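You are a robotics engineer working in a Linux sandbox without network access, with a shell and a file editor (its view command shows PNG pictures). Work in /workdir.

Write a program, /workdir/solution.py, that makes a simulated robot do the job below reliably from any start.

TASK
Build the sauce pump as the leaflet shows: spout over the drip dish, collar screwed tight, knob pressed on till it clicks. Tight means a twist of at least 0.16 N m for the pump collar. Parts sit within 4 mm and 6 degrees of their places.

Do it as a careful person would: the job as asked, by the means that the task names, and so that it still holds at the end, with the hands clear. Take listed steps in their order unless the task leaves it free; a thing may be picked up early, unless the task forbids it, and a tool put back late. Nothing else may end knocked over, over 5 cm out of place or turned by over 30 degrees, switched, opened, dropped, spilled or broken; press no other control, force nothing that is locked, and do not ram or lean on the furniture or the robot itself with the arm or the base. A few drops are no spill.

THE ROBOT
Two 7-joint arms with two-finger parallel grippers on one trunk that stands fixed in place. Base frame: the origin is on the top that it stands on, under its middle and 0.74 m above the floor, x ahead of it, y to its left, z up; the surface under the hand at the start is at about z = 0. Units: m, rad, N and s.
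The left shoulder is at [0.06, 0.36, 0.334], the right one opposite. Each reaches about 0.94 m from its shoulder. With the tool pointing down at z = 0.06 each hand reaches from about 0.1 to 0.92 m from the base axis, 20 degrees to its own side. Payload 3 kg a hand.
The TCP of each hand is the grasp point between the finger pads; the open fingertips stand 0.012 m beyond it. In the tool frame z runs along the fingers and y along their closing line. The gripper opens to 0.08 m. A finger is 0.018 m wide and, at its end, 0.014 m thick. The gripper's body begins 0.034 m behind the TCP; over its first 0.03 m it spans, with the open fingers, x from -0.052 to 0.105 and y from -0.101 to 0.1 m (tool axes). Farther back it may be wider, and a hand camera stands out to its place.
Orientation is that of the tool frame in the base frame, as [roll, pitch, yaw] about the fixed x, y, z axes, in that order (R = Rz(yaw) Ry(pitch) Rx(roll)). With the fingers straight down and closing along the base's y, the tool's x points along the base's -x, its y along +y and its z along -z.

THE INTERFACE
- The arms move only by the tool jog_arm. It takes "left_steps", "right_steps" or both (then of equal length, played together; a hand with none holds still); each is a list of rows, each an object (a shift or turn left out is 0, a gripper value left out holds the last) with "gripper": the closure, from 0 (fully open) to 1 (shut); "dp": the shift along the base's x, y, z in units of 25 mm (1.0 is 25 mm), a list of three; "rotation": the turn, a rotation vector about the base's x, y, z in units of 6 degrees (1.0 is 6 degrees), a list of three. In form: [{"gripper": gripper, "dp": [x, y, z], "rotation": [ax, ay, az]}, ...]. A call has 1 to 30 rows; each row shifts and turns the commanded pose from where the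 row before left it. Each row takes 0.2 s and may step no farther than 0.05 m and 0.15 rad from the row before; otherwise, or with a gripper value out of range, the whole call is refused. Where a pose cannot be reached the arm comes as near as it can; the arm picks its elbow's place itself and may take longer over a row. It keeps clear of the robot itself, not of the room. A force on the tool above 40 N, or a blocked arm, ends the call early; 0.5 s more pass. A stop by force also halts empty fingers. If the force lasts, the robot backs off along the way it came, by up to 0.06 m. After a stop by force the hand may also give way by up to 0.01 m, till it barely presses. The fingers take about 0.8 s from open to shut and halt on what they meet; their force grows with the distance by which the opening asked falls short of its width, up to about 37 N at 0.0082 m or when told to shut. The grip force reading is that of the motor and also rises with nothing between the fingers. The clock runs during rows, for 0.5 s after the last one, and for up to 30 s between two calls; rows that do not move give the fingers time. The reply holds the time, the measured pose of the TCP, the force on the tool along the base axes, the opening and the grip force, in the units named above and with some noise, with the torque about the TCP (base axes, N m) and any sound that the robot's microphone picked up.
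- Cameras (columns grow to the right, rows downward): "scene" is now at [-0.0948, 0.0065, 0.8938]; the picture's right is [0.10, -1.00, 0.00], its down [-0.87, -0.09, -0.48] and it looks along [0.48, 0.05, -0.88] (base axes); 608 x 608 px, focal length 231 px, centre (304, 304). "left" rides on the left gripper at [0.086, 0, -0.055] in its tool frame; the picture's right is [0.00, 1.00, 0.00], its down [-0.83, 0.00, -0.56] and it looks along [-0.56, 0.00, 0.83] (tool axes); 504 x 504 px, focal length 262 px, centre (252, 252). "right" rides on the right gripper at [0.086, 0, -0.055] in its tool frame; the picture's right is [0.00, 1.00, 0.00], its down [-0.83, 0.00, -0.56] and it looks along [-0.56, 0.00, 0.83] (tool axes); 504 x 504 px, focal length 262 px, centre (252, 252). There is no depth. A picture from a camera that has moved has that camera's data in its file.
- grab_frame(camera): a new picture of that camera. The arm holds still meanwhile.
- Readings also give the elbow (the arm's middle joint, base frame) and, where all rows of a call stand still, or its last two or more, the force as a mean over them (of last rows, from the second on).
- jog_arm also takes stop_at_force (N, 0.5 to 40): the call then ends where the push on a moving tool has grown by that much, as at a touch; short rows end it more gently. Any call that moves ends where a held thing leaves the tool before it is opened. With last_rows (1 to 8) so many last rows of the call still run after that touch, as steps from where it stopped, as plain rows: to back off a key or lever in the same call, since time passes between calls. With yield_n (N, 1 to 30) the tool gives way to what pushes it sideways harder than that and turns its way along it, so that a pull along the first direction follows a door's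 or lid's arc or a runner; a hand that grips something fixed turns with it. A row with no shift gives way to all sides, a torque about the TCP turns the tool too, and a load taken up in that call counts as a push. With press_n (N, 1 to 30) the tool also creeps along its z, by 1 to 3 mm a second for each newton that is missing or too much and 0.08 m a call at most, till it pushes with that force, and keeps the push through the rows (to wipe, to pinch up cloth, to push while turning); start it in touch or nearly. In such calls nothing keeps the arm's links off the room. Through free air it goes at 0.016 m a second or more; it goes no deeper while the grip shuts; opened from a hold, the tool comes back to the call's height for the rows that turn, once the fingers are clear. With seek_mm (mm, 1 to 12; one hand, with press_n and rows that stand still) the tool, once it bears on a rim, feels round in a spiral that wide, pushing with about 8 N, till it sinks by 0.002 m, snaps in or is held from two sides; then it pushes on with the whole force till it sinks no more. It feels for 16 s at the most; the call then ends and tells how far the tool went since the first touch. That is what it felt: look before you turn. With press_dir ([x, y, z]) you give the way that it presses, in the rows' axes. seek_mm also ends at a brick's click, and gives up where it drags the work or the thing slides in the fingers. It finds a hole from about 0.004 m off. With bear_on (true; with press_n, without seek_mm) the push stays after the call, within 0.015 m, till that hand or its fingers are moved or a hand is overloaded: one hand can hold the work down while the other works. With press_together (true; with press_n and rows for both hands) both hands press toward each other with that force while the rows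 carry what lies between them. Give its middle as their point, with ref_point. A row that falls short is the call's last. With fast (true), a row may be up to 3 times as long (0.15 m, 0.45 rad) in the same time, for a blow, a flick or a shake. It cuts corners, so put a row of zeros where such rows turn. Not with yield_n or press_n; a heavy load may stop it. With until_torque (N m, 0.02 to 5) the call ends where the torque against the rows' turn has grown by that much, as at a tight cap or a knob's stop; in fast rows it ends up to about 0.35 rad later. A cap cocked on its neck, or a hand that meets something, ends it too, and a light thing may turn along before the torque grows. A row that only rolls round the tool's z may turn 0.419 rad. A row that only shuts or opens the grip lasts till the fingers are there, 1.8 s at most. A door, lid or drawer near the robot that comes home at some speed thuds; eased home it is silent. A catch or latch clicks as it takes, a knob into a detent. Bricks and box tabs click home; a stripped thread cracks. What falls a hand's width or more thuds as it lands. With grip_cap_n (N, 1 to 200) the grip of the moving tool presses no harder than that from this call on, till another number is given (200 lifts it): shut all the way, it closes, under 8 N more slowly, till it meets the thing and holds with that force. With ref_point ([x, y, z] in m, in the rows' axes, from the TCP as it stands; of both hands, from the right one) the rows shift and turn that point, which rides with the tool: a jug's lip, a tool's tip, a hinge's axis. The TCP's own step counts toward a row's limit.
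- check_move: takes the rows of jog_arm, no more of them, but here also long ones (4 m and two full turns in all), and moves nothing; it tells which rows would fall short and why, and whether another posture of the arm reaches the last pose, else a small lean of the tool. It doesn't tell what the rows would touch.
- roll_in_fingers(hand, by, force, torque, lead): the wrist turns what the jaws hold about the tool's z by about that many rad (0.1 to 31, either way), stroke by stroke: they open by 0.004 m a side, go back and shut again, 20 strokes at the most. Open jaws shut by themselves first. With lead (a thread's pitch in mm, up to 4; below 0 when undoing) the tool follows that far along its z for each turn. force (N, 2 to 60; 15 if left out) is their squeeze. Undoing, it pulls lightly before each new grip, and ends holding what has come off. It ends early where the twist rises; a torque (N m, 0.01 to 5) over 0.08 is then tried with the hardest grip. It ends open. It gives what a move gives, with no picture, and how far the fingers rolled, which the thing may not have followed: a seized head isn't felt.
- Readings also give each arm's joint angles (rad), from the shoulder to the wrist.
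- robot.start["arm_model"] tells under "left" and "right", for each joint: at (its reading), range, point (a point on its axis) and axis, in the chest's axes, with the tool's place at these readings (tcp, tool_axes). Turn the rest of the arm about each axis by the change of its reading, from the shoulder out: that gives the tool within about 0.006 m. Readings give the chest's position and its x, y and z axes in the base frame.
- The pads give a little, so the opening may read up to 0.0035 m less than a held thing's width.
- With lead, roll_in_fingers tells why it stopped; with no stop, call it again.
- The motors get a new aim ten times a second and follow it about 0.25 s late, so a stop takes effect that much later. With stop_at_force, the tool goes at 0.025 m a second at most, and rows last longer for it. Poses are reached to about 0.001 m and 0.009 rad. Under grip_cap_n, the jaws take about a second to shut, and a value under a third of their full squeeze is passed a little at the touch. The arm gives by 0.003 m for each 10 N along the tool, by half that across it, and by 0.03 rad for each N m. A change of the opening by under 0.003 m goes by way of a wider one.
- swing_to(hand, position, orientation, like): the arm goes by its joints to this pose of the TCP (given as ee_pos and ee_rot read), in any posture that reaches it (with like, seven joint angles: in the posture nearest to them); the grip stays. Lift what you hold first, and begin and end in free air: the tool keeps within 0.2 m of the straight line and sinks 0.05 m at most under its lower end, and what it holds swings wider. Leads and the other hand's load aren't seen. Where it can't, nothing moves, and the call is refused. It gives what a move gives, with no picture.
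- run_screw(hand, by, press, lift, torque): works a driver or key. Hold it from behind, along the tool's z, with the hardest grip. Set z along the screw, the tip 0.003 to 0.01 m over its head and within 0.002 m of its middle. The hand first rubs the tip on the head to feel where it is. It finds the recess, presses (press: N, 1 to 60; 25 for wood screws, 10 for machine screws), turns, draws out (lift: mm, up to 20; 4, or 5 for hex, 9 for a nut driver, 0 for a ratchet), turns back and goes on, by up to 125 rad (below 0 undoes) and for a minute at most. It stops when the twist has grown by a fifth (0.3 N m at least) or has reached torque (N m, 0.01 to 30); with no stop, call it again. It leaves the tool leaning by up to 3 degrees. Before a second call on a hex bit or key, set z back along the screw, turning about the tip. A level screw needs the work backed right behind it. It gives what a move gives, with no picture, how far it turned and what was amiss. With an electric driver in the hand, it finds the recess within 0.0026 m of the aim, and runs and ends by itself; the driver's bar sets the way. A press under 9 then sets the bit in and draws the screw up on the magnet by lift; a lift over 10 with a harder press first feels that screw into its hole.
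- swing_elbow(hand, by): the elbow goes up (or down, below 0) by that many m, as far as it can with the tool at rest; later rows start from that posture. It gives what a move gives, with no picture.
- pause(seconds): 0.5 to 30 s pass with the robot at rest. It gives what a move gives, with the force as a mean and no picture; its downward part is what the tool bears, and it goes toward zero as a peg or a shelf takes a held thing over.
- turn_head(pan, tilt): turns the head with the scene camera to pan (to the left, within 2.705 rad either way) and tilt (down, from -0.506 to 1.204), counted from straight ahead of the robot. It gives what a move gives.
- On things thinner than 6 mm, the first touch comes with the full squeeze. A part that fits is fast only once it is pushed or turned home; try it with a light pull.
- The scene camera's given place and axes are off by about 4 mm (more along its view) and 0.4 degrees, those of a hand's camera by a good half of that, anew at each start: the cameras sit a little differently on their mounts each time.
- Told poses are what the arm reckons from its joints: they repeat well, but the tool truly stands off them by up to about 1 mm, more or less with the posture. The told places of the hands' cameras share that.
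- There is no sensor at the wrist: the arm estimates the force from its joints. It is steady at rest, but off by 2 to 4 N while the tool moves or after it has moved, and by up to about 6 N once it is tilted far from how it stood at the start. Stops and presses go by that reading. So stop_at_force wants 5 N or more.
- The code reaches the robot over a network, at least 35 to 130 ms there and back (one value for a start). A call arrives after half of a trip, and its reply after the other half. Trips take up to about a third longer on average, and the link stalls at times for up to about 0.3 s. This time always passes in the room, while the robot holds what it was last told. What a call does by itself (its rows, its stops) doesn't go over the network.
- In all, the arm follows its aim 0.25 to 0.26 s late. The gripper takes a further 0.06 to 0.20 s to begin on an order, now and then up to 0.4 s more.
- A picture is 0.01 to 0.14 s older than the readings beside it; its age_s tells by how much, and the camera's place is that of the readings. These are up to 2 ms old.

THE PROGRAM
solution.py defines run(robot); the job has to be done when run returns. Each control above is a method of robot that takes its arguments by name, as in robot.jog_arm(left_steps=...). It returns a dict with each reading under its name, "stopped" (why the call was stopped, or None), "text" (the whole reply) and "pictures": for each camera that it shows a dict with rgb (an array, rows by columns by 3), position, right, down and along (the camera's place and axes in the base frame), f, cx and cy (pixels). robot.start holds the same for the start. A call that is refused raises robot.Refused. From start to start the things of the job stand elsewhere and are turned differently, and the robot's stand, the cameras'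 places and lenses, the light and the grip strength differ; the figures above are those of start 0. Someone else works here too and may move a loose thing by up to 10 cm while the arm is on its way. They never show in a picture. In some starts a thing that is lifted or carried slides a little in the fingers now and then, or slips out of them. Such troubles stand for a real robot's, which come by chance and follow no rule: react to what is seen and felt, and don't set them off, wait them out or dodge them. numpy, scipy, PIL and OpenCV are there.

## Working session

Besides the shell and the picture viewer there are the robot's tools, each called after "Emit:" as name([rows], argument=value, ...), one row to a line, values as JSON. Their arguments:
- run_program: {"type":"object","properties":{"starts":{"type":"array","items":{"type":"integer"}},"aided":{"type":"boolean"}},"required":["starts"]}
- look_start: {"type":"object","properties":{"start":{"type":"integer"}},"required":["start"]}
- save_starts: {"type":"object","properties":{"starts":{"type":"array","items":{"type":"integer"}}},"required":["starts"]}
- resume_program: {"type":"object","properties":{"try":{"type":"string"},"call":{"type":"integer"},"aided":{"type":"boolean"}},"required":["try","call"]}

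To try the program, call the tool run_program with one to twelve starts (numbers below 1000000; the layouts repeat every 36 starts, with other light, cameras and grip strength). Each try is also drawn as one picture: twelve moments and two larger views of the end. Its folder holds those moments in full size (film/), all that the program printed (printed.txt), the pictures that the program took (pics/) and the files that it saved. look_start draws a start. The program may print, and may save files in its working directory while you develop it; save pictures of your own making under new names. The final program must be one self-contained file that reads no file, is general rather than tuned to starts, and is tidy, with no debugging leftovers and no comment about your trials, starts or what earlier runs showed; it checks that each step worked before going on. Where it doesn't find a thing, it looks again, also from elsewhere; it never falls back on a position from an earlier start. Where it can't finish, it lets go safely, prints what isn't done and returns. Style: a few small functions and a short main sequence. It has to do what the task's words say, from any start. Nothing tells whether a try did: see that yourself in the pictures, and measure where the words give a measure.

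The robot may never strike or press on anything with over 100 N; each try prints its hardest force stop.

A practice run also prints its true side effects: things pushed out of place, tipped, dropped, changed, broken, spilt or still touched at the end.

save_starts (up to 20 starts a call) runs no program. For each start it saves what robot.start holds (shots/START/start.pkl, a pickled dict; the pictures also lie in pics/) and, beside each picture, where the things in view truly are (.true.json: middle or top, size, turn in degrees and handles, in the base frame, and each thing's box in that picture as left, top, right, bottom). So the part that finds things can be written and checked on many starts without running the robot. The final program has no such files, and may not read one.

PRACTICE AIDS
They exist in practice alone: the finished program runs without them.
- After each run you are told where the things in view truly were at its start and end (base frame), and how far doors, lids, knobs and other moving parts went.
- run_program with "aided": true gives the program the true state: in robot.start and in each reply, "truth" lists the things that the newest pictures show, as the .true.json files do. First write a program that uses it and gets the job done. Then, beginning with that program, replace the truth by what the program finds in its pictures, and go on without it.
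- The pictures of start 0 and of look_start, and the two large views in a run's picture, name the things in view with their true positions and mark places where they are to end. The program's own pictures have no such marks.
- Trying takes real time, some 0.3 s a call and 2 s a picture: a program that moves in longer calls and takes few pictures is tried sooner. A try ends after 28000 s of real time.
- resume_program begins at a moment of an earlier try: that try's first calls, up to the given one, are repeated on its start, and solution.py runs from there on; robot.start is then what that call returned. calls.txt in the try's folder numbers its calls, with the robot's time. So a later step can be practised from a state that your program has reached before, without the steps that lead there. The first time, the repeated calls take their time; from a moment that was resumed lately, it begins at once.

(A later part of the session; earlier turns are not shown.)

```bash
cd /workdir && cat src/see.py src/find.py
```

```text
# ---------------------------------------------------------------- seeing

LENS = shift([.0857, 0, -.0546]) @ spin(Y, -34) @ spin(Z, 90)


def blur(image, sigma):
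    return cv2.GaussianBlur(image, (0, 0), sigma)


def morph(image, operation, size):
    return cv2.morphologyEx(np.float32(image), operation, cv2.getStructuringElement(cv2.MORPH_ELLIPSE, (size, size)))


def sample(image, uv):
    """Image values at rows of pixel places; zero outside the picture."""
    out = cv2.remap(image, uv.reshape(-1, uv.shape[-2], 2).astype(np.float32) - .5, None, cv2.INTER_LINEAR)
    return out.reshape(uv.shape[:-1] + image.shape[2:])


def edge_map(rgb):
    """Strength and direction of the edges, the direction as a doubled angle."""
    tone = blur(np.log(rgb.astype(np.float32) + 25), .6)
    gx, gy = (cv2.Scharr(tone, -1, *d) / 32 for d in ((1, 0), (0, 1)))
    field = np.dstack([(gy * gy - gx * gx).sum(2), -2 * (gx * gy).sum(2)])
    energy = (gx * gx + gy * gy).sum(2)
    return field / (.5 * energy + blur(energy, 2) + .0015)[..., None]


def colour_mask(rgb, colour):
    """Pixels that are striped, blue, green or plain (steel, white, black); print on orange cloth doesn't count."""
    r, g, b = np.moveaxis(blur(rgb.astype(np.float32), .7) + 12, 2, 0)
    blue, green = (b > 1.2 * r) & (b > 1.05 * g), (g > 1.2 * r) & (g > 1.15 * b)
    wood = (r > 1.45 * b) & (r < 1.6 * g)
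    warmth, redness = (np.median(np.append(ratio[wood], usual)) for ratio, usual in ((r / b, 2), (r / g, 1.3)))
    cloth = morph(morph(r > 1.25 * redness * g, cv2.MORPH_OPEN, 5), cv2.MORPH_CLOSE, 25) > 0
    if colour == "striped":
        stripes = morph(g, cv2.MORPH_CLOSE, 7) > 1.15 * morph(g, cv2.MORPH_OPEN, 7) + 1
        return morph(morph(stripes & ~cloth, cv2.MORPH_CLOSE, 7), cv2.MORPH_OPEN, 9)
    mask = {"blue": blue, "green": green, "plain": ~(blue | green | cloth | (r > .74 * warmth * b))}[colour]
    return morph(morph(mask, cv2.MORPH_OPEN, 3), cv2.MORPH_CLOSE, 9)


def agreement(edges, way):
    """How well sampled edges agree with these directions, from -1 to 1."""
    u, v = way[..., 0], way[..., 1]
    return (edges[..., 0] * (u * u - v * v) + 2 * edges[..., 1] * u * v) / (u * u + v * v + 1e-9)


class View:
    """One picture of a hand's camera, with the hand that is in front of it."""

    def __init__(self, picture, arm):
        self.arm, self.rgb, self.edges = arm, picture["rgb"], edge_map(picture["rgb"])
        self.told = frame(picture["position"], [picture[k] for k in ("right", "down", "along")])
        self.f, self.centre = picture["f"], np.array([picture["cx"], picture["cy"]])
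        self.tool = self.told @ inv(LENS)
        self.screens = [(gripper(round(1000 * arm.opening), seen=True), self.tool)]

    @lru_cache(40)
    def stencil(self, colour):
        """The same view, showing only what has this colour."""
        view = copy(self)
        view.rgb = np.dstack([blur(np.float32(200) * colour_mask(self.rgb, colour), 1.2)] * 3)
        view.edges = edge_map(view.rgb + 200)
        return view

    @property
    def T(self):
        return self.told @ self.arm.mount

    def project(self, local):
        return self.centre + self.f * local[..., :2] / np.maximum(local[..., 2:], 1e-3)

    def pixels(self, points):
        return self.project(carry(inv(self.T), points))

    def shows(self, points, others=()):
        """Which points lie in the picture and are not behind the hand or the other things."""
        seen = (np.abs(self.pixels(points) - self.centre) < self.centre - 4).all(-1)
        for shape, T in [*self.screens, *others]:
            own = carry(inv(T), np.vstack([points, self.T[:3, 3]]))
            own, eye = own[:-1], own[-1]
            way = eye - own
            reach = np.clip(((shape.middle - own) * way).sum(1) / (way * way).sum(1), 0, 1)
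            near = seen & (norm(own + reach[:, None] * way - shape.middle, axis=1) < shape.radius)
            if near.any():
                seen[near] = ~shape.hides(own[near], eye)
        return seen

    def outline(self, shape, T, others, steps):
        """Visible edge points of a shape, their normals and lengths in pixels, and the agreement across them."""
        points, along, length = shape.outline(spot(inv(T), self.T[:3, 3]))
        seen = self.shows(carry(T, points), others)
        if not seen.any():
            return np.zeros((0, 3)), np.zeros((0, 2)), np.zeros(0), np.zeros((0, len(steps)))
        points, ahead = carry(T, points[seen]), carry(T, points[seen] + 1e-4 * along[seen])
        uv = self.pixels(points)
        way = unit(self.pixels(ahead) - uv)
        normal = way[:, ::-1] * [1, -1]
        profile = agreement(sample(self.edges, uv[:, None] + steps[:, None] * normal[:, None]), way[:, None])
        return points, normal, length[seen] * self.f / norm(points - self.T[:3, 3], axis=1), profile

    def offsets(self, shape, T, others, reach):
        """Per edge point: pixels to the nearest fitting edge, a weight, and the effect of moving the point."""
        steps = np.arange(-2 * reach - 1, 2 * reach + 1.1, .5)
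        points, normal, length, profile = self.outline(shape, T, others, steps)
        lower, mid, upper = profile[:, :-2], profile[:, 1:-1], profile[:, 2:]
        merit = mid * (mid >= np.maximum(lower, upper)) * np.exp(-.5 * (steps[1:-1] / reach) ** 2)
        pick = np.arange(len(points)), merit.argmax(1)
        bend = np.maximum(2 * mid[pick] - lower[pick] - upper[pick], 1e-6)
        offset = steps[1:-1][pick[1]] + np.clip(.25 * (upper[pick] - lower[pick]) / bend, -.5, .5)
        p = carry(inv(self.T), points)
        slope = np.column_stack([normal, -(normal * p[:, :2]).sum(1) / p[:, 2]]) * self.f / p[:, 2:]
        return points, offset, np.maximum(merit[pick], 0) * np.minimum(length, 8) / 8, slope @ self.T[:3, :3].T


def lever(points, slope, hub):
    """Effect on each edge point of shifts, and of turns about a hub."""
    return np.hstack([slope, np.cross(points - hub, slope)])


def fit(shape, T, views, others, slack, first_reach, axes=np.eye(4), hub=None, start=None):
    """Pull a shape's outline onto the pictures' edges; slack is how far pose T may be off along the axes."""
    hub, P, A = shape.middle if hub is None else hub, T if start is None else start, np.kron(np.eye(2), axes[:3, :3])
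    stiff = A @ np.diag(1 / np.square(slack)) @ A.T
    for reach in np.geomspace(first_reach, 1, 8):
        H, g = stiff.copy(), stiff @ gap(P @ shift(hub), T @ shift(hub))
        for view in views:
            points, offset, weight, slope = view.offsets(shape, P, others, reach)
            J = lever(points, slope, spot(P, hub))
            H, g = H + (J.T * weight) @ J, g + (J.T * weight) @ offset
        P = nudged(P, np.linalg.solve(H, g), hub)
    return P


def matched(shape, T, views, others):
    """How many pixels of the visible outline lie on fitting edges, and how many there are."""
    outlines = [view.outline(shape, T, others, np.array([-.6, 0, .6]))[2:] for view in views]
    return sum(profile.max(1) @ length for length, profile in outlines), sum(length.sum() for length, _ in outlines)


def support(shape, T, views, others):
    """Mean agreement of the pictures' edges with the visible outline."""
    good, size = matched(shape, T, views, others)
    return good / (size + 30)


# ---------------------------------------------------------------- finding

FLAT, LOOSE = (.02, .02, .0003, .002, .002, .2), (.01, .01, .003, .1, .1, .3)  # how far a pose may be off, in m and rad
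SNUG = (.0008, .0008, .0003, .001, .001, .008)
SIGHTS = unit(np.array([ring(np.sqrt(1 - z * z), z, n=233)[89 * i % 233] for i, z in enumerate(np.linspace(-1, 1, 233))]))


def covered(view, items, margin=0):
    """Mask of the pixels that these shapes cover, grown by a margin."""
    mask = np.zeros(view.rgb.shape[:2], np.uint8)
    for shape, T in items:
        for piece in shape.pieces:
            local = carry(inv(view.T) @ T, piece)
            if (local[:, 2] > .005).sum() > 2:
                cv2.fillConvexPoly(mask, cv2.convexHull(view.project(local[local[:, 2] > .005]).astype(np.int32)), 1)
    return cv2.dilate(mask, np.ones((2 * margin + 1,) * 2)) > 0


def unexplained(view, name, things):
    """Mask of the pixels that show neither the robot nor another thing that is known."""
    known = [(SHAPES[n], T) for n, T in things.items() if n != name and (name in FIXTURES or n not in BENEATH)]
    return ~covered(view, [*view.screens, (TRUNK, np.eye(4)), *known], 1)


@lru_cache(None)
def sketches(shape):
    """For each line of sight, some points of the outline and then a point just beside each along its edge."""
    found = []
    for sight in SIGHTS:
        points, along, length = shape.outline(shape.middle + .35 * sight)
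        pick = np.searchsorted(np.cumsum(length), np.linspace(.01, .99, 44) * length.sum())
        found.append(np.vstack([points[pick], points[pick] + .002 * along[pick]]))
    return np.array(found, np.float32)


def rough_scores(shape, poses, views, fields):
    """For each pose, how well its outline agrees with the spread edges in all views that show it."""
    total, seen = np.zeros((2, len(poses)))
    for view, field in zip(views, fields):
        inside = np.flatnonzero((np.abs(view.pixels(spot(poses, shape.middle)) / view.centre - 1) < 1 + shape.radius).all(1))
        for part in (inside[i:i + 2000] for i in range(0, len(inside), 2000)):
            local = (inv(view.T) @ poses[part]).astype(np.float32)
            sight = (spot(local, shape.middle)[:, None] @ local[:, :3, :3])[:, 0] @ -SIGHTS.T
            uv = view.project(carry(local, sketches(shape)[sight.argmax(1)]))
            found = sample(field, uv[:, :44])
            total[part] += agreement(found, uv[:, 44:] - uv[:, :44]).mean(1)
            seen[part] += found[..., 2].mean(1)
    return total / (seen + .8)


def spread_edges(views, mask, step):
    """Mean edge field of some versions of one view, spread by about a step, with the mask as third layer."""
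    fields = [blur(view.edges * mask[..., None], 430 * step) for view in views]
    return np.dstack([np.mean([f / (norm(f, axis=2, keepdims=True) + .0012 / step) for f in fields], 0), mask])


def floor_height(things, places):
    """Height of the table or board under each place."""
    on = [(np.abs(carry(inv(T), places)[..., :2]) < SHAPES[n].half[:2]).all(-1) for n, T in things.items() if "board" in n]
    return .008 * np.any([np.zeros(places.shape[:-1], bool)] + on, 0)


def air(name, poses, things):
    """How far a part at each pose is above the nearest level, table or board, that lies under it."""
    gaps = SHAPES[name].lowest(poses)[..., None] - floor_height(things, carry(poses, SHAPES[name].corners))
    return np.take_along_axis(gaps, np.abs(gaps).argmin(-1)[..., None], -1)[..., 0]


def resting_poses(name, stencils, masks, things, step):
    """Poses all over the table, in the ways it rests, at which most views show the thing's colour."""
    shape, (_, core, _, attitudes) = SHAPES[name], LOOKS[name]
    table = np.mgrid[-.06:.7:step, -.66:.7:step, 0:1].T
    if name not in FIXTURES:
        table[..., 2] = floor_height(things, table)
    poses, apart = [], [cv2.distanceTransform(np.uint8(s.rgb[..., 0] < 100), cv2.DIST_L2, 3) for s in stencils]
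    for tilt, turns in attitudes:
        attitude = spin(X, tilt) @ shift(-np.divide(core, 1000))
        places, votes = table - Z * shape.lowest(attitude), 0
        for view, mask, distance in zip(stencils, masks, apart):
            uv = view.pixels(places)
            votes += (sample(mask, uv) > .9) * np.where(sample(distance, uv) < 1 + 160 * shape.radius, 1, -1)
        poses.append((shift(places[votes > 0])[:, None] @ spin(Z, turns) @ attitude).reshape(-1, 4, 4))
    return np.concatenate(poses)


def varied(shape, poses, score, apart, count):
    """The best few poses that differ from each other, with a leaning toward different ways of resting."""
    marks, score, best = carry(poses, shape.middle + np.diag(shape.half)), score * (score > .05), []
    while len(best) < count and score.any():
        best.append(k := score.argmax())
        score *= (norm(marks - marks[k], axis=2).max(1) > apart) * (1 - .08 * (poses[:, 2, :3] @ poses[k, 2, :3] > .9))
    return poses[best]


def guesses(name, views, things, step):
    """The likeliest few poses of a thing, at first resting flat and then shaken about."""
    shape, stencils, free = SHAPES[name], [view.stencil(LOOKS[name][0]) for view in views], name in PARTS
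    masks = [np.float32(unexplained(view, name, things)) for view in views]
    fields = [spread_edges(pair, m, step) for *pair, m in zip(stencils, telling(name, views), masks)]
    poses = resting_poses(name, stencils, masks, things, step)
    poses = varied(shape, poses, rough_scores(shape, poses, views, fields), 3 * step, 20 if free else 12)
    if not len(poses):
        return poses
    for size in (1, 1, .6, .4, .3):
        steps = RANDOM.normal(0, size, (80, len(poses), 6)) * [step, step, .003 * free, .12 * free, .12 * free, .08]
        tried = np.concatenate([poses[None], nudged(poses, steps, shape.middle)])
        score = rough_scores(shape, tried.reshape(-1, 4, 4), views, fields).reshape(tried.shape[:2])
        score -= 20 * np.maximum(np.abs(air(name, tried, things) - .002) - .003, 0) if free else 0
        poses = tried[score.argmax(0), range(len(poses))]
    return varied(shape, poses, score.max(0), step / 2, 20 if free else 6)


def contrast(name, T, stencils, things):
    """How much of the thing's colour there is inside its outline, and how little just outside."""
    inside, outside = [[100]], [[0] * 20]
    for view in stencils:
        free, (own, rim, halo) = unexplained(view, name, things), (covered(view, [(SHAPES[name], T)], m) for m in (0, 2, 8))
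        inside.append(view.rgb[own & free, 0])
        outside.append(view.rgb[halo & ~rim & free, 0])
    return (np.concatenate(inside).mean() / 200) ** .5 * (1 - np.concatenate(outside).mean() / 250) ** (2 * (name in PARTS))


def glint(T, views, things):
    """How much brighter than its rim the middle of a ball at pose T is, summed over the views that show it."""
    middle, total = spot(T, SHAPES["ball"].middle), 0
    for view in views:
        rings = np.array([middle + ring(r, 0) @ view.T[:3, :3].T for r in (.0008, .002, .0035, .0065)])
        red = sample(np.float32(view.rgb[..., 0]), view.pixels(rings))
        if view.shows(middle[None], placed(things, "ball"))[0]:
            total += np.clip(red[:3].max() / (np.percentile(red[3], 70) + 10) - 1, 0, .6)
    return total


def ridge(view, T, height, radii):
    """How much brighter the first of some rings round the axis of pose T is than the others; sizes in mm."""
    uv = view.pixels(carry(T, np.array([ring(r, height) for r in radii]) / 1000))
    tone = sample(np.log(np.float32(view.rgb).mean(2) + 15), uv + np.mgrid[-4:4.1:.5, -4:4.1:.5].T.reshape(-1, 1, 1, 2))
    return np.percentile(tone[:, 0] - tone[:, 1:].max(1), 30, axis=1).max()


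def telling(name, views):
    """The versions of the views whose edges tell most about the thing."""
    return [view.stencil(LOOKS[name][0]) for view in views] if name == "spring" else views


def placed(things, *but):
    return [(SHAPES[name], T) for name, T in things.items() if name not in but]


def rating(name, T, views, things):
    """How well a thing at pose T explains the pictures' edges and colours."""
    views = [view for view in views if view.shows(carry(T, SHAPES[name].corners)).any()]
    edges = support(SHAPES[name], T, telling(name, views), placed(things, name))
    return edges * contrast(name, T, [view.stencil(LOOKS[name][0]) for view in views], things)


def rested(name, T, things):
    """The pose set down on the table or a board, if it is close to that."""
    shape = SHAPES[name]
    if name not in PARTS or name == "ball":
        T = shift(spot(T, shape.middle)) @ spin(Z, heading(T)) @ shift(-shape.middle)
    height = air(name, T, things) if name in PARTS else T[2, 3]
    return shift(-Z * height) @ T if abs(height) < .005 else T


def search(name, views, things):
    """Poses at which the thing may be, the likeliest first."""
    shape, step, found = SHAPES[name], np.clip(SHAPES[name].radius / 13, .004, .016), []
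    for T in guesses(name, views, things, step):
        near = [view for view in views if view.shows(carry(T, shape.corners)).any()]
        T = fit(shape, T, telling(name, near), placed(things, name), LOOSE if name in PARTS else FLAT, 2 + 300 * step)
        score = rating(name, T, near, things) * (glint(T, near, things) if name == "ball" else 1)
        sunk = max(0, -air(name, T, things) - .003) * (name in PARTS)
        buried = name in PARTS and any(shape.room(T[None], *thing) < -.005 for thing in placed(things, name, *BENEATH))
        if score > LOOKS[name][2] and not buried:
            found.append((score * (1 - .3 / len(near) - 40 * sunk), rested(name, T, things)))
    return [T for _, T in sorted(found, key=lambda f: -f[0])]


def wire_scores(poses, view, edges):
    """For each pose of the spring, how well the edges run along its wire, and not beside it."""
    local = carry(np.float32(inv(view.T) @ poses), np.float32(WIRE))
    uv = view.project(local)
    way = np.gradient(uv, axis=1)
    across, length = unit(way)[..., ::-1] * [1, -1] * view.f * .0012 / local[..., 2:], norm(way, axis=-1)
    found = sum(k * sample(edges, uv + s * across) for s, k in ((-1.8, -.3), (-.9, .4), (0, .2), (.9, .4), (1.8, -.3)))
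    return (agreement(found, way) * length).sum(1) / length.sum(1)


def trace_spring(view, posed, steps):
    """Shake steps from the spring's supposed pose, and its turn about itself, until its wire fits the picture best."""
    edges = blur(view.edges, .7)
    merit = lambda s: wire_scores(posed(s[:, :6]) @ spin(Z, 90 * s[:, 6]), view, edges) - .004 * (s[:, :6] ** 2).sum(1)
    steps = np.column_stack([steps, RANDOM.uniform(0, 4, len(steps))])
    steps = steps[np.argsort(-merit(steps))[:50]]
    for size in np.geomspace(.3, .04, 16):
        tried = steps + RANDOM.normal(0, size, (40, *steps.shape)) * np.linspace(0, 1.5, 40)[:, None, None]
        score = merit(tried.reshape(-1, 7)).reshape(40, -1)
        steps = tried[score.argmax(0), range(len(steps))][np.argsort(-score.max(0))[:3 + len(steps) * 3 // 4]]
    return posed(steps[0, :6])


def unspun(name, P, T):
    """Pose P of a round thing, turned about itself to be most like pose T."""
    R = inv(P) @ T
    if name == "ball":
        return shift(spot(P, SHAPES[name].middle) - spot(T, SHAPES[name].middle)) @ T
    return P @ turn(Z * np.arctan2(R[1, 0] - R[0, 1], R[0, 0] + R[1, 1])) if name in PARTS[2:] else P


def refit(name, T, views, things, tight, loose, axes=np.eye(4), hub=None):
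    """Fit a thing that should be at pose T; a pose farther off is taken only where it fits clearly better."""
    shape, others = SHAPES[name], placed(things, name)
    hub = shape.middle if hub is None else hub
    posed = lambda steps: nudged(T, steps * loose @ np.kron(np.eye(2), axes[:3, :3]).T, hub)
    steps = RANDOM.normal(0, 1, (4000, 6)) * RANDOM.uniform(.2, 2, (4000, 1))
    if name == "spring":
        return unspun(name, trace_spring(views[-1], posed, steps), T)
    fields = [spread_edges([view], np.float32(~covered(view, view.screens, 1)), .006) for view in views]
    starts = posed(steps[np.argsort(-rough_scores(shape, posed(steps), views, fields))[:6]])
    fits = [fit(shape, T, views, others, tight, 5, axes, hub)]
    fits += [fit(shape, T, views, others, loose, 5, axes, hub, P) for P in (T, *starts)]
    good, size = np.array([matched(shape, P, views, others) for P in fits]).T
    return unspun(name, fits[np.argmax(good - .5 * size + (.04 * size + 15) * (np.arange(len(fits)) == 0))], T)


def calibrate(arms, views, things):
    """Fit the cameras' mounts to the open finger pads and, together with their places, to the big flat things."""
    names, bare = [name for name in FIXTURES if name in things], [copy(view) for view in views]
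    for view in bare:
        view.screens = []
    for reach in (7, 5, 3, 2, 2, 1.5, 1, 1):
        H = np.diag(np.r_[np.tile([.002] * 3 + [.004] * 3, 2), np.tile([.05, .05, .0002, .001, .001, .5], len(names))] ** -2.)
        g = H[:, :12] @ np.concatenate([gap(arm.mount, np.eye(4)) for arm in arms])
        sightings = [(view, None, view.offsets(PADS, view.tool, [], reach)) for view in bare]
        sightings += [(view, name, view.offsets(SHAPES[name], things[name], placed(things, name), min(reach, 3)))
                      for view in views for name in names]
        for view, name, (points, offset, weight, slope) in sightings:
            J = np.zeros((len(points), len(H) // 6, 6))
            J[:, arms.index(view.arm)] = -lever(points, slope, view.T[:3, 3]) @ np.kron(np.eye(2), view.T[:3, :3])
            if name:
                J[:, 2 + names.index(name)] = lever(points, slope, things[name][:3, 3])
            J = J.reshape(len(points), len(H))
            H, g = H + (J.T * weight) @ J, g + (J.T * weight) @ offset
        steps = np.linalg.solve(H, g).reshape(-1, 6)
        for arm, step in zip(arms, steps):
            arm.mount = nudged(arm.mount, step)
        for name, step in zip(names, steps[2:]):
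            things[name] = nudged(things[name], step * [1, 1, 0, 0, 0, 1])
```

```bash
cd /workdir && cat src/arm.py src/bench.py src/plan.py
```

```text
# ---------------------------------------------------------------- arms

REST = np.array([0, -.3, 0, 2.2, 0, 1.2, 0])
SWEEP = np.array([.6, .6, .5, .5, .3, .35, .2])
BOUNDS = np.array([[-.35, -.66, 0], [.66, .95, 1.2]])


class Arm:
    """One arm: its kinematics, its rough form as balls, and its present state."""

    def __init__(self, hand, start):
        model, chest = start["arm_model"][hand], np.array(start["chest position"])
        self.hand, self.zero, self.load, self.mount = hand, np.array(model["at"]), None, np.eye(4)
        self.bias = np.zeros(6)
        self.low, self.high = np.array(model["range"]).T
        self.axes, self.points = unit(np.array(model["axis"])), np.array(model["point"]) + chest
        self.tool = frame(model["tcp"] + chest, model["tool_axes"])
        self.twists = np.zeros((7, 4, 4))
        self.twists[:, :3, :3] = np.cross(np.eye(3), self.axes[:, None])
        self.twists[:, :3, 3] = np.cross(self.points, self.axes)
        (shoulder, _, upper, elbow, wrist, _, flange), axes = self.points, self.axes
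        fore = axes[4] * ((elbow - wrist) @ axes[4])
        balls = [(0, shoulder + s * axes[1], .075) for s in (-.06, .06)]
        balls += [(2, shoulder + s * (upper - shoulder), .07) for s in (.35, .6, .85)]
        balls += [(3, elbow + s * axes[3], .068) for s in (-.05, .05)]
        balls += [(4, wrist + s * fore, .062) for s in (.8, .6, .4)]
        balls += [(4, wrist + a * fore + s * axes[5], r) for a, r in ((.22, .055), (0, .062)) for s in (-.065, .065)]
        balls += [(5, flange - s * self.tool[:3, 2], .055) for s in (.09, .14)]
        self.ball_links, self.ball_points, self.radii = map(np.array, zip(*balls))
        self.note(start)

    def note(self, reply):
        read = lambda key: np.array(reply[f"{self.hand}_{key}"])
        self.q, self.opening = read("joint angles"), float(read("grip_width"))
        self.told = shift(read("ee_pos")) @ turn(Rotation.from_euler("xyz", read("ee_rot")).as_rotvec())

    @property
    def T(self):
        """The tool's pose, made to agree with the place of its camera."""
        return nudged(self.told, self.bias)

    def shape(self):
        return gripper(2 * round(500 * self.opening))

    def held(self):
        """The part in the hand, if any, as a list of shape and pose."""
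        return [(SHAPES[self.load.name], self.T @ self.load.pose)] if self.load else []

    def links(self, q):
        a = (q - self.zero)[..., None, None]
        steps = np.eye(4) + np.sin(a) * self.twists + (1 - np.cos(a)) * (self.twists @ self.twists)
        return np.stack(list(accumulate(np.moveaxis(steps, -3, 0), np.matmul)), -3)

    def form(self, q):
        """Tool poses and ball centres in these postures."""
        links = self.links(q)
        own = links[..., self.ball_links, :3, :]
        return links[..., -1, :, :] @ self.tool, (own[..., :3] * self.ball_points[:, None]).sum(-1) + own[..., 3]

    def strain(self, q):
        """How awkward postures are, joint by joint."""
        limits = np.exp((self.low - q) / .2) + np.exp((q - self.high) / .2)
        return 2 * limits + np.array([.1, .05, .1, 0, .1, .03, .02]) * (q - REST) ** 2

    def solve(self, goals, q, easing=0, rounds=8):
        """Postures that reach the goals, found from postures q, and which of them do reach."""
        for i in range(easing + rounds):
            links = self.links(q)
            tool = links[:, -1] @ self.tool
            axes = (links[..., :3, :3] * self.axes[:, None]).sum(-1)
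            points = (links[..., :3, :3] * self.points[:, None]).sum(-1) + links[..., :3, 3]
            J = np.concatenate([np.cross(axes, tool[:, None, :3, 3] - points), .3 * axes], -1)
            miss = gap(tool, goals) * [1, 1, 1, .3, .3, .3]
            ease = np.clip((self.strain(q - .01) - self.strain(q + .01)) * 8, -.3, .3) * (i < easing)
            left = miss - (J * ease[..., None]).sum(1)
            step = ease + (J @ np.linalg.solve(J.transpose(0, 2, 1) @ J + 2e-4 * np.eye(6), left[..., None]))[..., 0]
            q = np.clip(q + step / np.maximum(1, 2 * np.abs(step).max(1, keepdims=True)), self.low + .05, self.high - .05)
        return q, norm(miss, axis=1) < 5e-4


def tool_room(hand, load, tools, obstacles):
    """Free room round a hand, and the load in it, at each tool pose."""
    room = np.full(tools.shape[:-2], np.inf)
    for shape, poses in [(hand, tools)] + ([(SHAPES[load.name], tools @ load.pose)] if load else []):
        room = np.min([room, shape.lowest(poses)] + [shape.room(poses, *thing) for thing in obstacles], 0)
    return room


def arm_room(arm, q, hand, load, other, other_q, obstacles):
    """Free room round the arm, and between its hand and the robot, in each posture."""
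    tools, centres = arm.form(q)
    other_tool, other_centres = other.form(other_q)
    rooms = [np.minimum(centres - BOUNDS[0], BOUNDS[1] - centres).min(-1) - arm.radii]
    rooms += [shape.distance(carry(inv(T), centres), .12) - arm.radii
              for shape, T in [*obstacles, (other.shape(), other_tool)]]
    rooms += [TRUNK.distance(centres[..., 5:, :], .12) - arm.radii[5:] - .005]
    rooms += [(norm(centres[..., None, :] - other_centres, axis=-1) - other.radii).min(-1) - arm.radii - .015]
    rooms += [(norm(centres[..., -6:, None, :] - centres[..., None, :3, :], axis=-1) - arm.radii[:3]).min(-1) - .06]
    near = np.concatenate([centres[..., :7, :], np.broadcast_to(other_centres, centres.shape)], -2)
    for shape, poses in [(hand, tools)] + ([(SHAPES[load.name], tools @ load.pose)] if load else []):
        corners = carry(poses, shape.corners)[..., :2]
        rooms += [np.minimum(corners - BOUNDS[0, :2], BOUNDS[1, :2] - corners).min(-1)]
        rooms += [shape.distance(carry(inv(poses), near), .12) - np.r_[arm.radii[:7], other.radii + .015]]
        rooms += [shape.room(poses, *body)[..., None] for body in ((other.shape(), other_tool), (TRUNK, np.eye(4)))]
    return np.concatenate(rooms, -1).min(-1)


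# ---------------------------------------------------------------- moving

PARK = np.array([0, -.6, 0, 1.9, 0, 1.6, 0])
SEEDS = REST + np.array([[0, 0, 0, 0, 0, 0, -1.8], [0, 0, 0, 0, 0, 0, .8], [-1.2, -.5, 1.2, .4, 0, 0, -1],
                         [1.2, -.5, -1.2, .4, 0, 0, -1], [-.6, .6, .3, .3, 1.6, 0, 0], [.6, .6, -.3, .3, -1.6, 0, 0]])


class Bench:
    """The robot, and what it knows of the things on the table."""

    def __init__(self, robot):
        self.robot, self.things, self.built, self.heard, self.mishaps = robot, {}, [], "", 0
        self.empty, self.taken_from = [], None  # places where a part wasn't after all; where the held part lay
        self.arms = [Arm(hand, robot.start) for hand in ("left", "right")]

    def call(self, control, **arguments):
        try:
            reply = getattr(self.robot, control)(**arguments)
        except self.robot.Refused as refusal:
            raise Trouble(f"a move was refused: {refusal}")
        for arm in self.arms:
            arm.note(reply)
        self.heard += "".join(line for line in reply["text"].splitlines() if line.startswith("heard"))
        return reply

    def look(self, arm):
        view = View(self.robot.grab_frame(camera=arm.hand)["pictures"][arm.hand], arm)
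        arm.bias, other = gap(arm.told, view.tool), self.other(arm)
        view.screens += [(other.shape(), other.T)] if other.load else []
        return view

    def other(self, arm):
        return self.arms[arm is self.arms[0]]

    def obstacles(self, *but):
        return placed(self.things, *but)

    def room(self, arm, q):
        """Free room round the arm as it is now, in each of these postures."""
        hand, other = arm.shape(), self.other(arm)
        obstacles = self.obstacles(arm.load and arm.load.name) + other.held()
        return np.minimum(tool_room(hand, arm.load, arm.form(q)[0], obstacles),
                          arm_room(arm, q, hand, arm.load, other, other.q, obstacles))

    def postures(self, arm, paths, load=None):
        """For each path of tool poses: the easiest free postures along it, and their cost."""
        seeds = np.tile(SEEDS, (len(paths), 1))
        paths = np.repeat(paths, len(SEEDS), 0)
        way = paths[:, 0, :2, 3] - .2 * paths[:, 0, :2, 2] - arm.points[0, :2]
        seeds[:, 0] += np.arctan2(way[:, 1], way[:, 0]) * arm.axes[0, 2]
        q, ok = arm.solve(paths[:, 0], seeds, easing=22)
        track, cost = np.repeat(q[:, None], paths.shape[1], 1), np.full(len(q), np.inf)
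        for i in range(1, paths.shape[1]):
            track[ok, i], reached = arm.solve(paths[ok, i], track[ok, i - 1])
            ok[ok] = reached & (np.abs(track[ok, i] - track[ok, i - 1]).max(1) < .7)
        other = self.other(arm)
        other_q = other.q if other.load and not load else PARK
        room = arm_room(arm, track[ok], gripper(60), load, other, other_q, self.obstacles(load and load.name)).min(1)
        cost[ok] = np.where(room > .003, arm.strain(track[ok]).sum(2).max(1) + .01 / (room + .002), np.inf)
        best = cost.reshape(-1, len(SEEDS)).argmin(1) + np.arange(0, len(q), len(SEEDS))
        return track[best], cost[best]

    def open_way(self, arm, a, b, margin):
        """Does the way between two postures keep the margin, or gain room where it starts or ends with less?"""
        length = norm((b - a) * SWEEP)
        s = np.linspace(0, 1, 3 + int(length / .012))
        q = a + s[:, None] * (b - a)
        for part in (np.r_[0:len(s) - 1:5, -1], slice(None)):
            room = self.room(arm, q[part])
            need = np.minimum(room[0] + .05 * length * s[part], room[-1] + .05 * length * (1 - s[part]))
            if (room < np.minimum(margin, need) - .002).any():
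                return False
        return True

    def waypoints(self, arm, ends, spread, margin):
        """Free postures round the two ends of a move, and between them and the parked one."""
        q = np.repeat(ends, 70, 0)
        steps = RANDOM.normal([.4, 0, .8, 0, 0, 0], [.5, .5, .4, 1, 1, 2], (140, 6)) * RANDOM.uniform(.02, .25, (140, 1))
        near, _ = arm.solve(nudged(arm.form(q)[0], steps), q + RANDOM.normal(0, spread / 3, q.shape), rounds=10)
        far = RANDOM.dirichlet([.6] * 3, 70) @ np.vstack([ends, PARK]) + RANDOM.normal(0, spread, (70, 7))
        nodes = np.clip(np.vstack([near, far, PARK]), arm.low + .1, arm.high - .1)
        return nodes[self.room(arm, nodes) > .004 + margin / 3]

    def route(self, arm, goal):
        """Postures that lead round everything from the present one to the goal."""
        ends = np.array([arm.q, goal])
        if self.open_way(arm, *ends, .022):
            return ends
        for spread, margin in ((.2, .022), (.4, .022), (.2, .014), (.7, .014), (.3, .009), (1, .009)):
            nodes = np.vstack([ends, self.waypoints(arm, ends, spread, margin)])
            heights = arm.form(nodes)[0][:, 2, 3] * bool(arm.load)
            cost = .08 + norm((nodes[:, None] - nodes) * SWEEP, axis=2) ** 2 + np.abs(heights[:, None] - heights)
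            free = lru_cache(None)(lambda a, b: self.open_way(arm, nodes[a], nodes[b], margin))
            for _ in range(250):
                far, before = dijkstra(cost, indices=1, return_predecessors=True)
                way = [0]
                while way[-1] > 1 or len(way) == 1:
                    way.append(before[way[-1]])
                if way[-1] < 0:
                    break
                shut = next((pair for pair in zip(way, way[1:]) if not free(*pair)), None)
                if not shut:
                    short = [0]
                    while short[-1] != 1:
                        short.append(next(k for k in way[::-1] if free(short[-1], k)))
                    return nodes[short]
                cost[shut] = cost[shut[::-1]] = 0
        raise Trouble(f"no free way for the {arm.hand} arm")

    def swing(self, arm, a, b):
        """Go from posture a to posture b, in halves where the robot finds the tool's way too crooked."""
        T = arm.form(b)[0]
        try:
            reply = self.call("swing_to", hand=arm.hand, position=T[:3, 3].tolist(), like=b.tolist(),
                              orientation=Rotation.from_matrix(T[:3, :3]).as_euler("xyz").tolist())
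        except Trouble:
            if np.abs(b - a).max() < .3:
                raise
            self.swing(arm, a, (a + b) / 2)
            return self.swing(arm, (a + b) / 2, b)
        if reply["stopped"]:
            raise Trouble(f"the {arm.hand} arm was stopped: {reply['stopped']}")

    def travel(self, arm, goal):
        if np.abs(goal - arm.q).max() > .025:
            way = self.route(arm, goal)
            for a, b in zip(way, way[1:]):
                self.swing(arm, a, b)

    def jog(self, arm, rows, **options):
        return self.call("jog_arm", **{arm.hand + "_steps": rows}, **options)

    def glide(self, arm, T, pace=.02, **options):
        """Move the tool straight to pose T; tells whether something stopped it."""
        step = gap(arm.T, T)
        n = min(30, 1 + int(max(norm(step[:3]) / pace, norm(step[3:]) / .1)))
        row = {"dp": (step[:3] / n / .025).tolist(), "rotation": (np.degrees(step[3:]) / n / 6).tolist()}
        return self.jog(arm, [row] * n, **options)["stopped"]

    def grip(self, arm, opening):
        if abs(min(opening, .08) - arm.opening) > .0015 or not opening:
            self.jog(arm, [{"gripper": float(np.clip(1 - opening / .08, 0, 1))}])


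# ---------------------------------------------------------------- planning

Way = namedtuple("Way", "point width turns slants cost")
Grip = namedtuple("Grip", "name pose width final")  # a part's pose in the tool frame, and whether it can be built in so
Grasp = namedtuple("Grasp", "tool grip opening cost")
ROUND, TOP, SIDE = np.arange(0, 360, 15), np.arange(-60, 61, 15), np.arange(75, 286, 15)
WAYS = {  # grip point and width in mm; turns of the hand about the part's axis, its slants from that axis; cost
    "jar": [Way((0, 0, 104), 58, (0, 180), TOP[3:], 0), Way((-20, 0, 104), 58, (0,), TOP, .6), Way((20, 0, 104), 58, (180,), TOP, .6)]
    + [Way((x, 0, 105), 3, (90, 270), TOP, 2) for x in (-58, 58)],
    "body": [Way((0, 0, 130), 35, ROUND, TOP[3:6], 0)] + [Way((0, 0, 85 - z), 33, ROUND, SIDE, z / 25) for z in (0, 10, 25, 45)],
    "ball": [Way((0, 0, 8), 16, ROUND, TOP, 0)],
    "spring": [Way((0, 0, 65), 26, ROUND, TOP, 0)] + [Way((0, 0, z), 26, ROUND, SIDE, z / 50) for z in (12, 25)],
    "plunger": [Way((0, 0, z), 12, ROUND, TOP, (82 - z) / 30) for z in (82, 72)]
    + [Way((0, 0, z), width, ROUND, SIDE, 0) for z, width in ((7, 28), (28, 12), (42, 12))],
    "collar": [Way((0, 0, 16.5), 46, ROUND, TOP, 0), Way((0, 0, 10), 46, ROUND, TOP, .2), Way((0, 0, 4), 46, ROUND, SIDE, 0)],
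    "knob": [Way((0, 0, 20), 38, ROUND, TOP, 0), Way((0, 0, 3), 22, ROUND, SIDE, 0)],
}
PASSING = 2.5  # the cost of passing a part from hand to hand
MARGINS = (.003, .002, .0005, -.002)  # the room asked for round a grasping hand: first on a plain grid of grasps, then wriggling


def backed(tools, distances, way=None):
    """Each tool pose drawn back by the distances, along its own axis or along a way in base axes."""
    steps = np.array(distances)[:, None]
    return tools[:, None] @ shift(-Z * steps) if way is None else shift(way * steps) @ tools[:, None]


def hands_on(way, attitudes):
    """Tool poses in a part's own frame, from the hand's turn, slant and lean in degrees and its offsets in mm."""
    turns, slants, leans, aside, back = np.moveaxis(attitudes, -1, 0)
    offsets = np.stack([aside, 0 * back, -back], -1) / 1000
    return shift(np.divide(way.point, 1000)) @ spin(Z, turns) @ spin(Y, slants) @ spin(X, leans) @ DOWN @ shift(offsets)


def plain_attitudes(turns, slants):
    return np.reshape(np.meshgrid(turns, slants, 0., 0., 2.5), (5, -1)).T


def steep(tools):
    return (tools[..., 2, 2] < -.5) & (np.abs(tools[..., 2, 1]) < .45)


def wriggled(way, P, attitudes, around, lean):
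    """The roomiest of the attitudes, each shaken about for more room, and then for an upright hand and a deep hold."""
    def merit(tried):
        tools = P @ hands_on(way, tried)
        room = tool_room(gripper(way.width + 10), None, backed(tools, [0, .025, .06]), around).min(1)
        return 1000 * np.minimum(room, .004) - 3 * tools[:, 2, 2] - .2 * norm(tried[:, 3:], axis=1) + 99 * steep(tools)

    best = attitudes + [0, 0, 0, 0, 4]
    best = best[np.argsort(-merit(best))[:40]]
    low, high = [-720, way.slants[0], -lean, -4, 1], [720, way.slants[-1], lean, 4, 9]
    for size in np.geomspace(1, .1, 24):
        steps = RANDOM.normal(0, size, (6, *best.shape)) * [10 * (way.turns is ROUND), 10, lean / 3, 2, 2]
        tried = np.concatenate([best[None], np.clip(best + steps, low, high)])
        score = merit(tried.reshape(-1, 5)).reshape(len(tried), -1)
        best = tried[score.argmax(0), range(len(best))][np.argsort(-score.max(0))[:3 + len(best) * 5 // 6]]
    return best


def free_grasps(way, P, tools, own, around, margin):
    """For each tool pose: the least rise and widest opening that let the hand come in and shut freely, and their cost."""
    left, point = np.arange(len(tools)), spot(P, np.divide(way.point, 1000))
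    for extra, rise in ((e, r) for e in (18, 10) for r in (0, .002, .004, .006, .008, .01)):
        tried, opening = shift(Z * rise) @ tools[left], min(80, way.width + extra)
        room = tool_room(gripper(way.width), None, tried, around)
        free = (room > margin / 2) & (np.abs(spot(inv(tried), point)) < [.007, .003, .0095]).all(1)
        rooms = tool_room(gripper(opening), None, backed(tried[free], [0, .005, .012, .022, .035, .05, .07]), [*around, own])
        room[free] = np.where(rooms[:, 0] > margin / 2, rooms[:, 1:].min(1), -1)
        free &= room > margin
        for k in np.flatnonzero(free):
            yield left[k], tried[k], opening, 40 * rise + 4 / extra + .003 / max(room[k], .001)
        left = left[~free]


def leaves_room(grip):
    """Can the other hand take a part by its top while it is held so?"""
    way = WAYS[grip.name][0]
    takers = hands_on(way, plain_attitudes(ROUND[::2], 0))
    return gripper(way.width).room(takers, gripper(grip.width), inv(grip.pose)).max() > .008


def grasps(bench, name, margin):
    """The ways to take hold of a part where it is; one that is held already is taken by its top alone."""
    own, holder = (SHAPES[name], bench.things[name]), [(arm.shape(), arm.T) for arm in bench.arms if arm.load]
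    around = bench.obstacles(name) + holder
    ends = [np.eye(4), spin(X, 180) @ shift(-.075 * Z)] if name == "spring" and not holder else [np.eye(4)]
    for P, way in ((own[1] @ end, way) for end in ends for way in WAYS[name] if not (holder and way.slants is SIDE)):
        final, level = way.slants is not SIDE, np.degrees(np.arctan2(P[2, 1], P[2, 0])) * (way.turns is ROUND)
        attitudes = plain_attitudes(np.add(way.turns, level), way.slants)
        attitudes = attitudes[steep(P @ hands_on(way, attitudes))]
        if margin < MARGINS[0] and len(attitudes):
            attitudes = wriggled(way, P, attitudes, [*around, own, (TRUNK, np.eye(4))], 25 if name == "ball" else 4)
        tools, slants = P @ hands_on(way, attitudes), attitudes[:, 1]
        costs = way.cost + 1 + tools[:, 2, 2] + 2 * np.abs(tools[:, 2, 1]) + final * ((slants / 60) ** 2 + (slants > 20) * .5)
        for k, tool, opening, price in free_grasps(way, P, tools, own, around, margin):
            grip = Grip(name, inv(tool) @ P, way.width, final)
            if final or leaves_room(grip):
                yield Grasp(tool, grip, opening, costs[k] + price + RANDOM.random() * bench.mishaps)


def set_down(bench, arm, grip, goals, rise):
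    """The cheapest way to lower a held part onto one of the goal poses: its cost, that goal, and a posture over it,
    if possible a little aside so that the hand's camera sees past the part."""
    tools, around = goals @ inv(grip.pose), bench.obstacles(grip.name)
    for aside, price in ((.045, 0), (0, .5)):
        paths = np.concatenate([backed(tools, [rise, rise, rise / 2, 0], Z), backed(tools, [.035, .07])], 1)
        paths[:, 0, :2, 3] -= aside * tools[:, :2, 0]
        keep = np.flatnonzero(tool_room(gripper(min(80, grip.width + 10)), None, paths, around).min(1) > .0004)
        keep = keep[tool_room(gripper(grip.width), grip, paths[keep, :2], around).min(1) > .005]
        track, cost = bench.postures(arm, paths[keep], grip) if len(keep) else (None, np.array([np.inf]))
        if cost.min() < np.inf:
            return cost.min() + price, goals[keep[cost.argmin()]], track[cost.argmin(), 0]
    return np.inf, None, None


def choose(bench, name, margin):
    """The cheapest free arm, grasp and posture with which a part can be built in or passed on, or None."""
    found, options = list(grasps(bench, name, margin)), []
    tools = np.array([g.tool for g in found]).reshape(-1, 4, 4)
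    paths = np.concatenate([backed(tools, [0, .035, .07]), backed(tools, [.03, .06], Z)], 1)
    for arm in (arm for arm in bench.arms if found and not arm.load):
        track, cost = bench.postures(arm, paths)
        options += [(c + g.cost + PASSING * (not g.grip.final), arm, g, q[2]) for c, g, q in zip(cost, found, track) if c < np.inf]
    least, best = np.inf, None
    for cost, arm, grasp, posture in sorted(options, key=lambda option: option[0]):
        if cost + .7 > least:
            break
        cost += set_down(bench, arm, grasp.grip, *targets(bench, name))[0] if grasp.grip.final else .7
        if cost < least:
            least, best = cost, (arm, grasp, posture)
    return best


def shoves(bench, name):
    """Strokes of a shut hand, each from its end back, that shove a part aside; and how hemmed in each leaves the part."""
    shape, T, hand, trunk = SHAPES[name], bench.things[name], gripper(0), (TRUNK, np.eye(4))
    skin, others = carry(T, shape.skin), [*bench.obstacles(name), trunk]
    headings, turns, slants, behind, depths = RANDOM.uniform([0, 0, -50, .015, .006], [360, 360, 50, .035, .014], (40000, 5)).T
    ways, tips = spot(spin(Z, headings), X), RANDOM.choice(skin[skin[:, 2] > skin[:, 2].max() - .002], len(turns))
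    tips -= behind[:, None] * ways + (depths - .00015 * np.abs(slants))[:, None] * Z
    tools = shift(tips) @ spin(Z, turns) @ spin(Y, slants) @ DOWN @ shift(-.012 * Z)
    free = tool_room(hand, None, tools, [*others, (shape, T)]) > .002
    steps = shift(ways[free, None] * [[.09], [.06], [.03]])
    paths = np.concatenate([steps @ tools[free, None], backed(tools[free], [0, .02, .045, .07])], 1)
    free = (tool_room(hand, None, paths, others).min(1) > .002) & (hand.room(paths[:, 4], shape, T) > .002)
    free &= tool_room(shape, None, shift(.009 * Z) @ steps[:, 1:] @ T, others).min(1) > -.004
    ends = spot(steps[free, 1] @ T, shape.middle) + .04 * Z
    room = np.min([other.distance(carry(inv(P), ends), .2) for other, P in [*bench.obstacles(name, *BENEATH), trunk]], 0)
    best = np.argsort(-room)[:150]
    return paths[free][best], -200 * room[best]


def offering(bench, arm):
    """A posture that holds the part out in free air, its top up or toward the other hand."""
    side, top = np.sign(arm.points[0, 1]), SHAPES[arm.load.name].corners[:, 2].max()
    leans, turns = np.reshape(np.meshgrid([0, 25, 50], ROUND), (2, -1))
    tools = shift([.4, 0, .42]) @ spin(X, side * leans) @ spin(Z, turns) @ shift(-top * Z) @ inv(arm.load.pose)
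    track, cost = bench.postures(arm, backed(tools, [0, .07]), arm.load)
    cost += leans / 50 + side * tools[:, 1, 2] + RANDOM.random(len(cost)) * bench.mishaps
    if cost.min() == np.inf:
        raise Trouble(f"the {arm.load.name} can't be held out")
    return track[cost.argmin(), 0]
```

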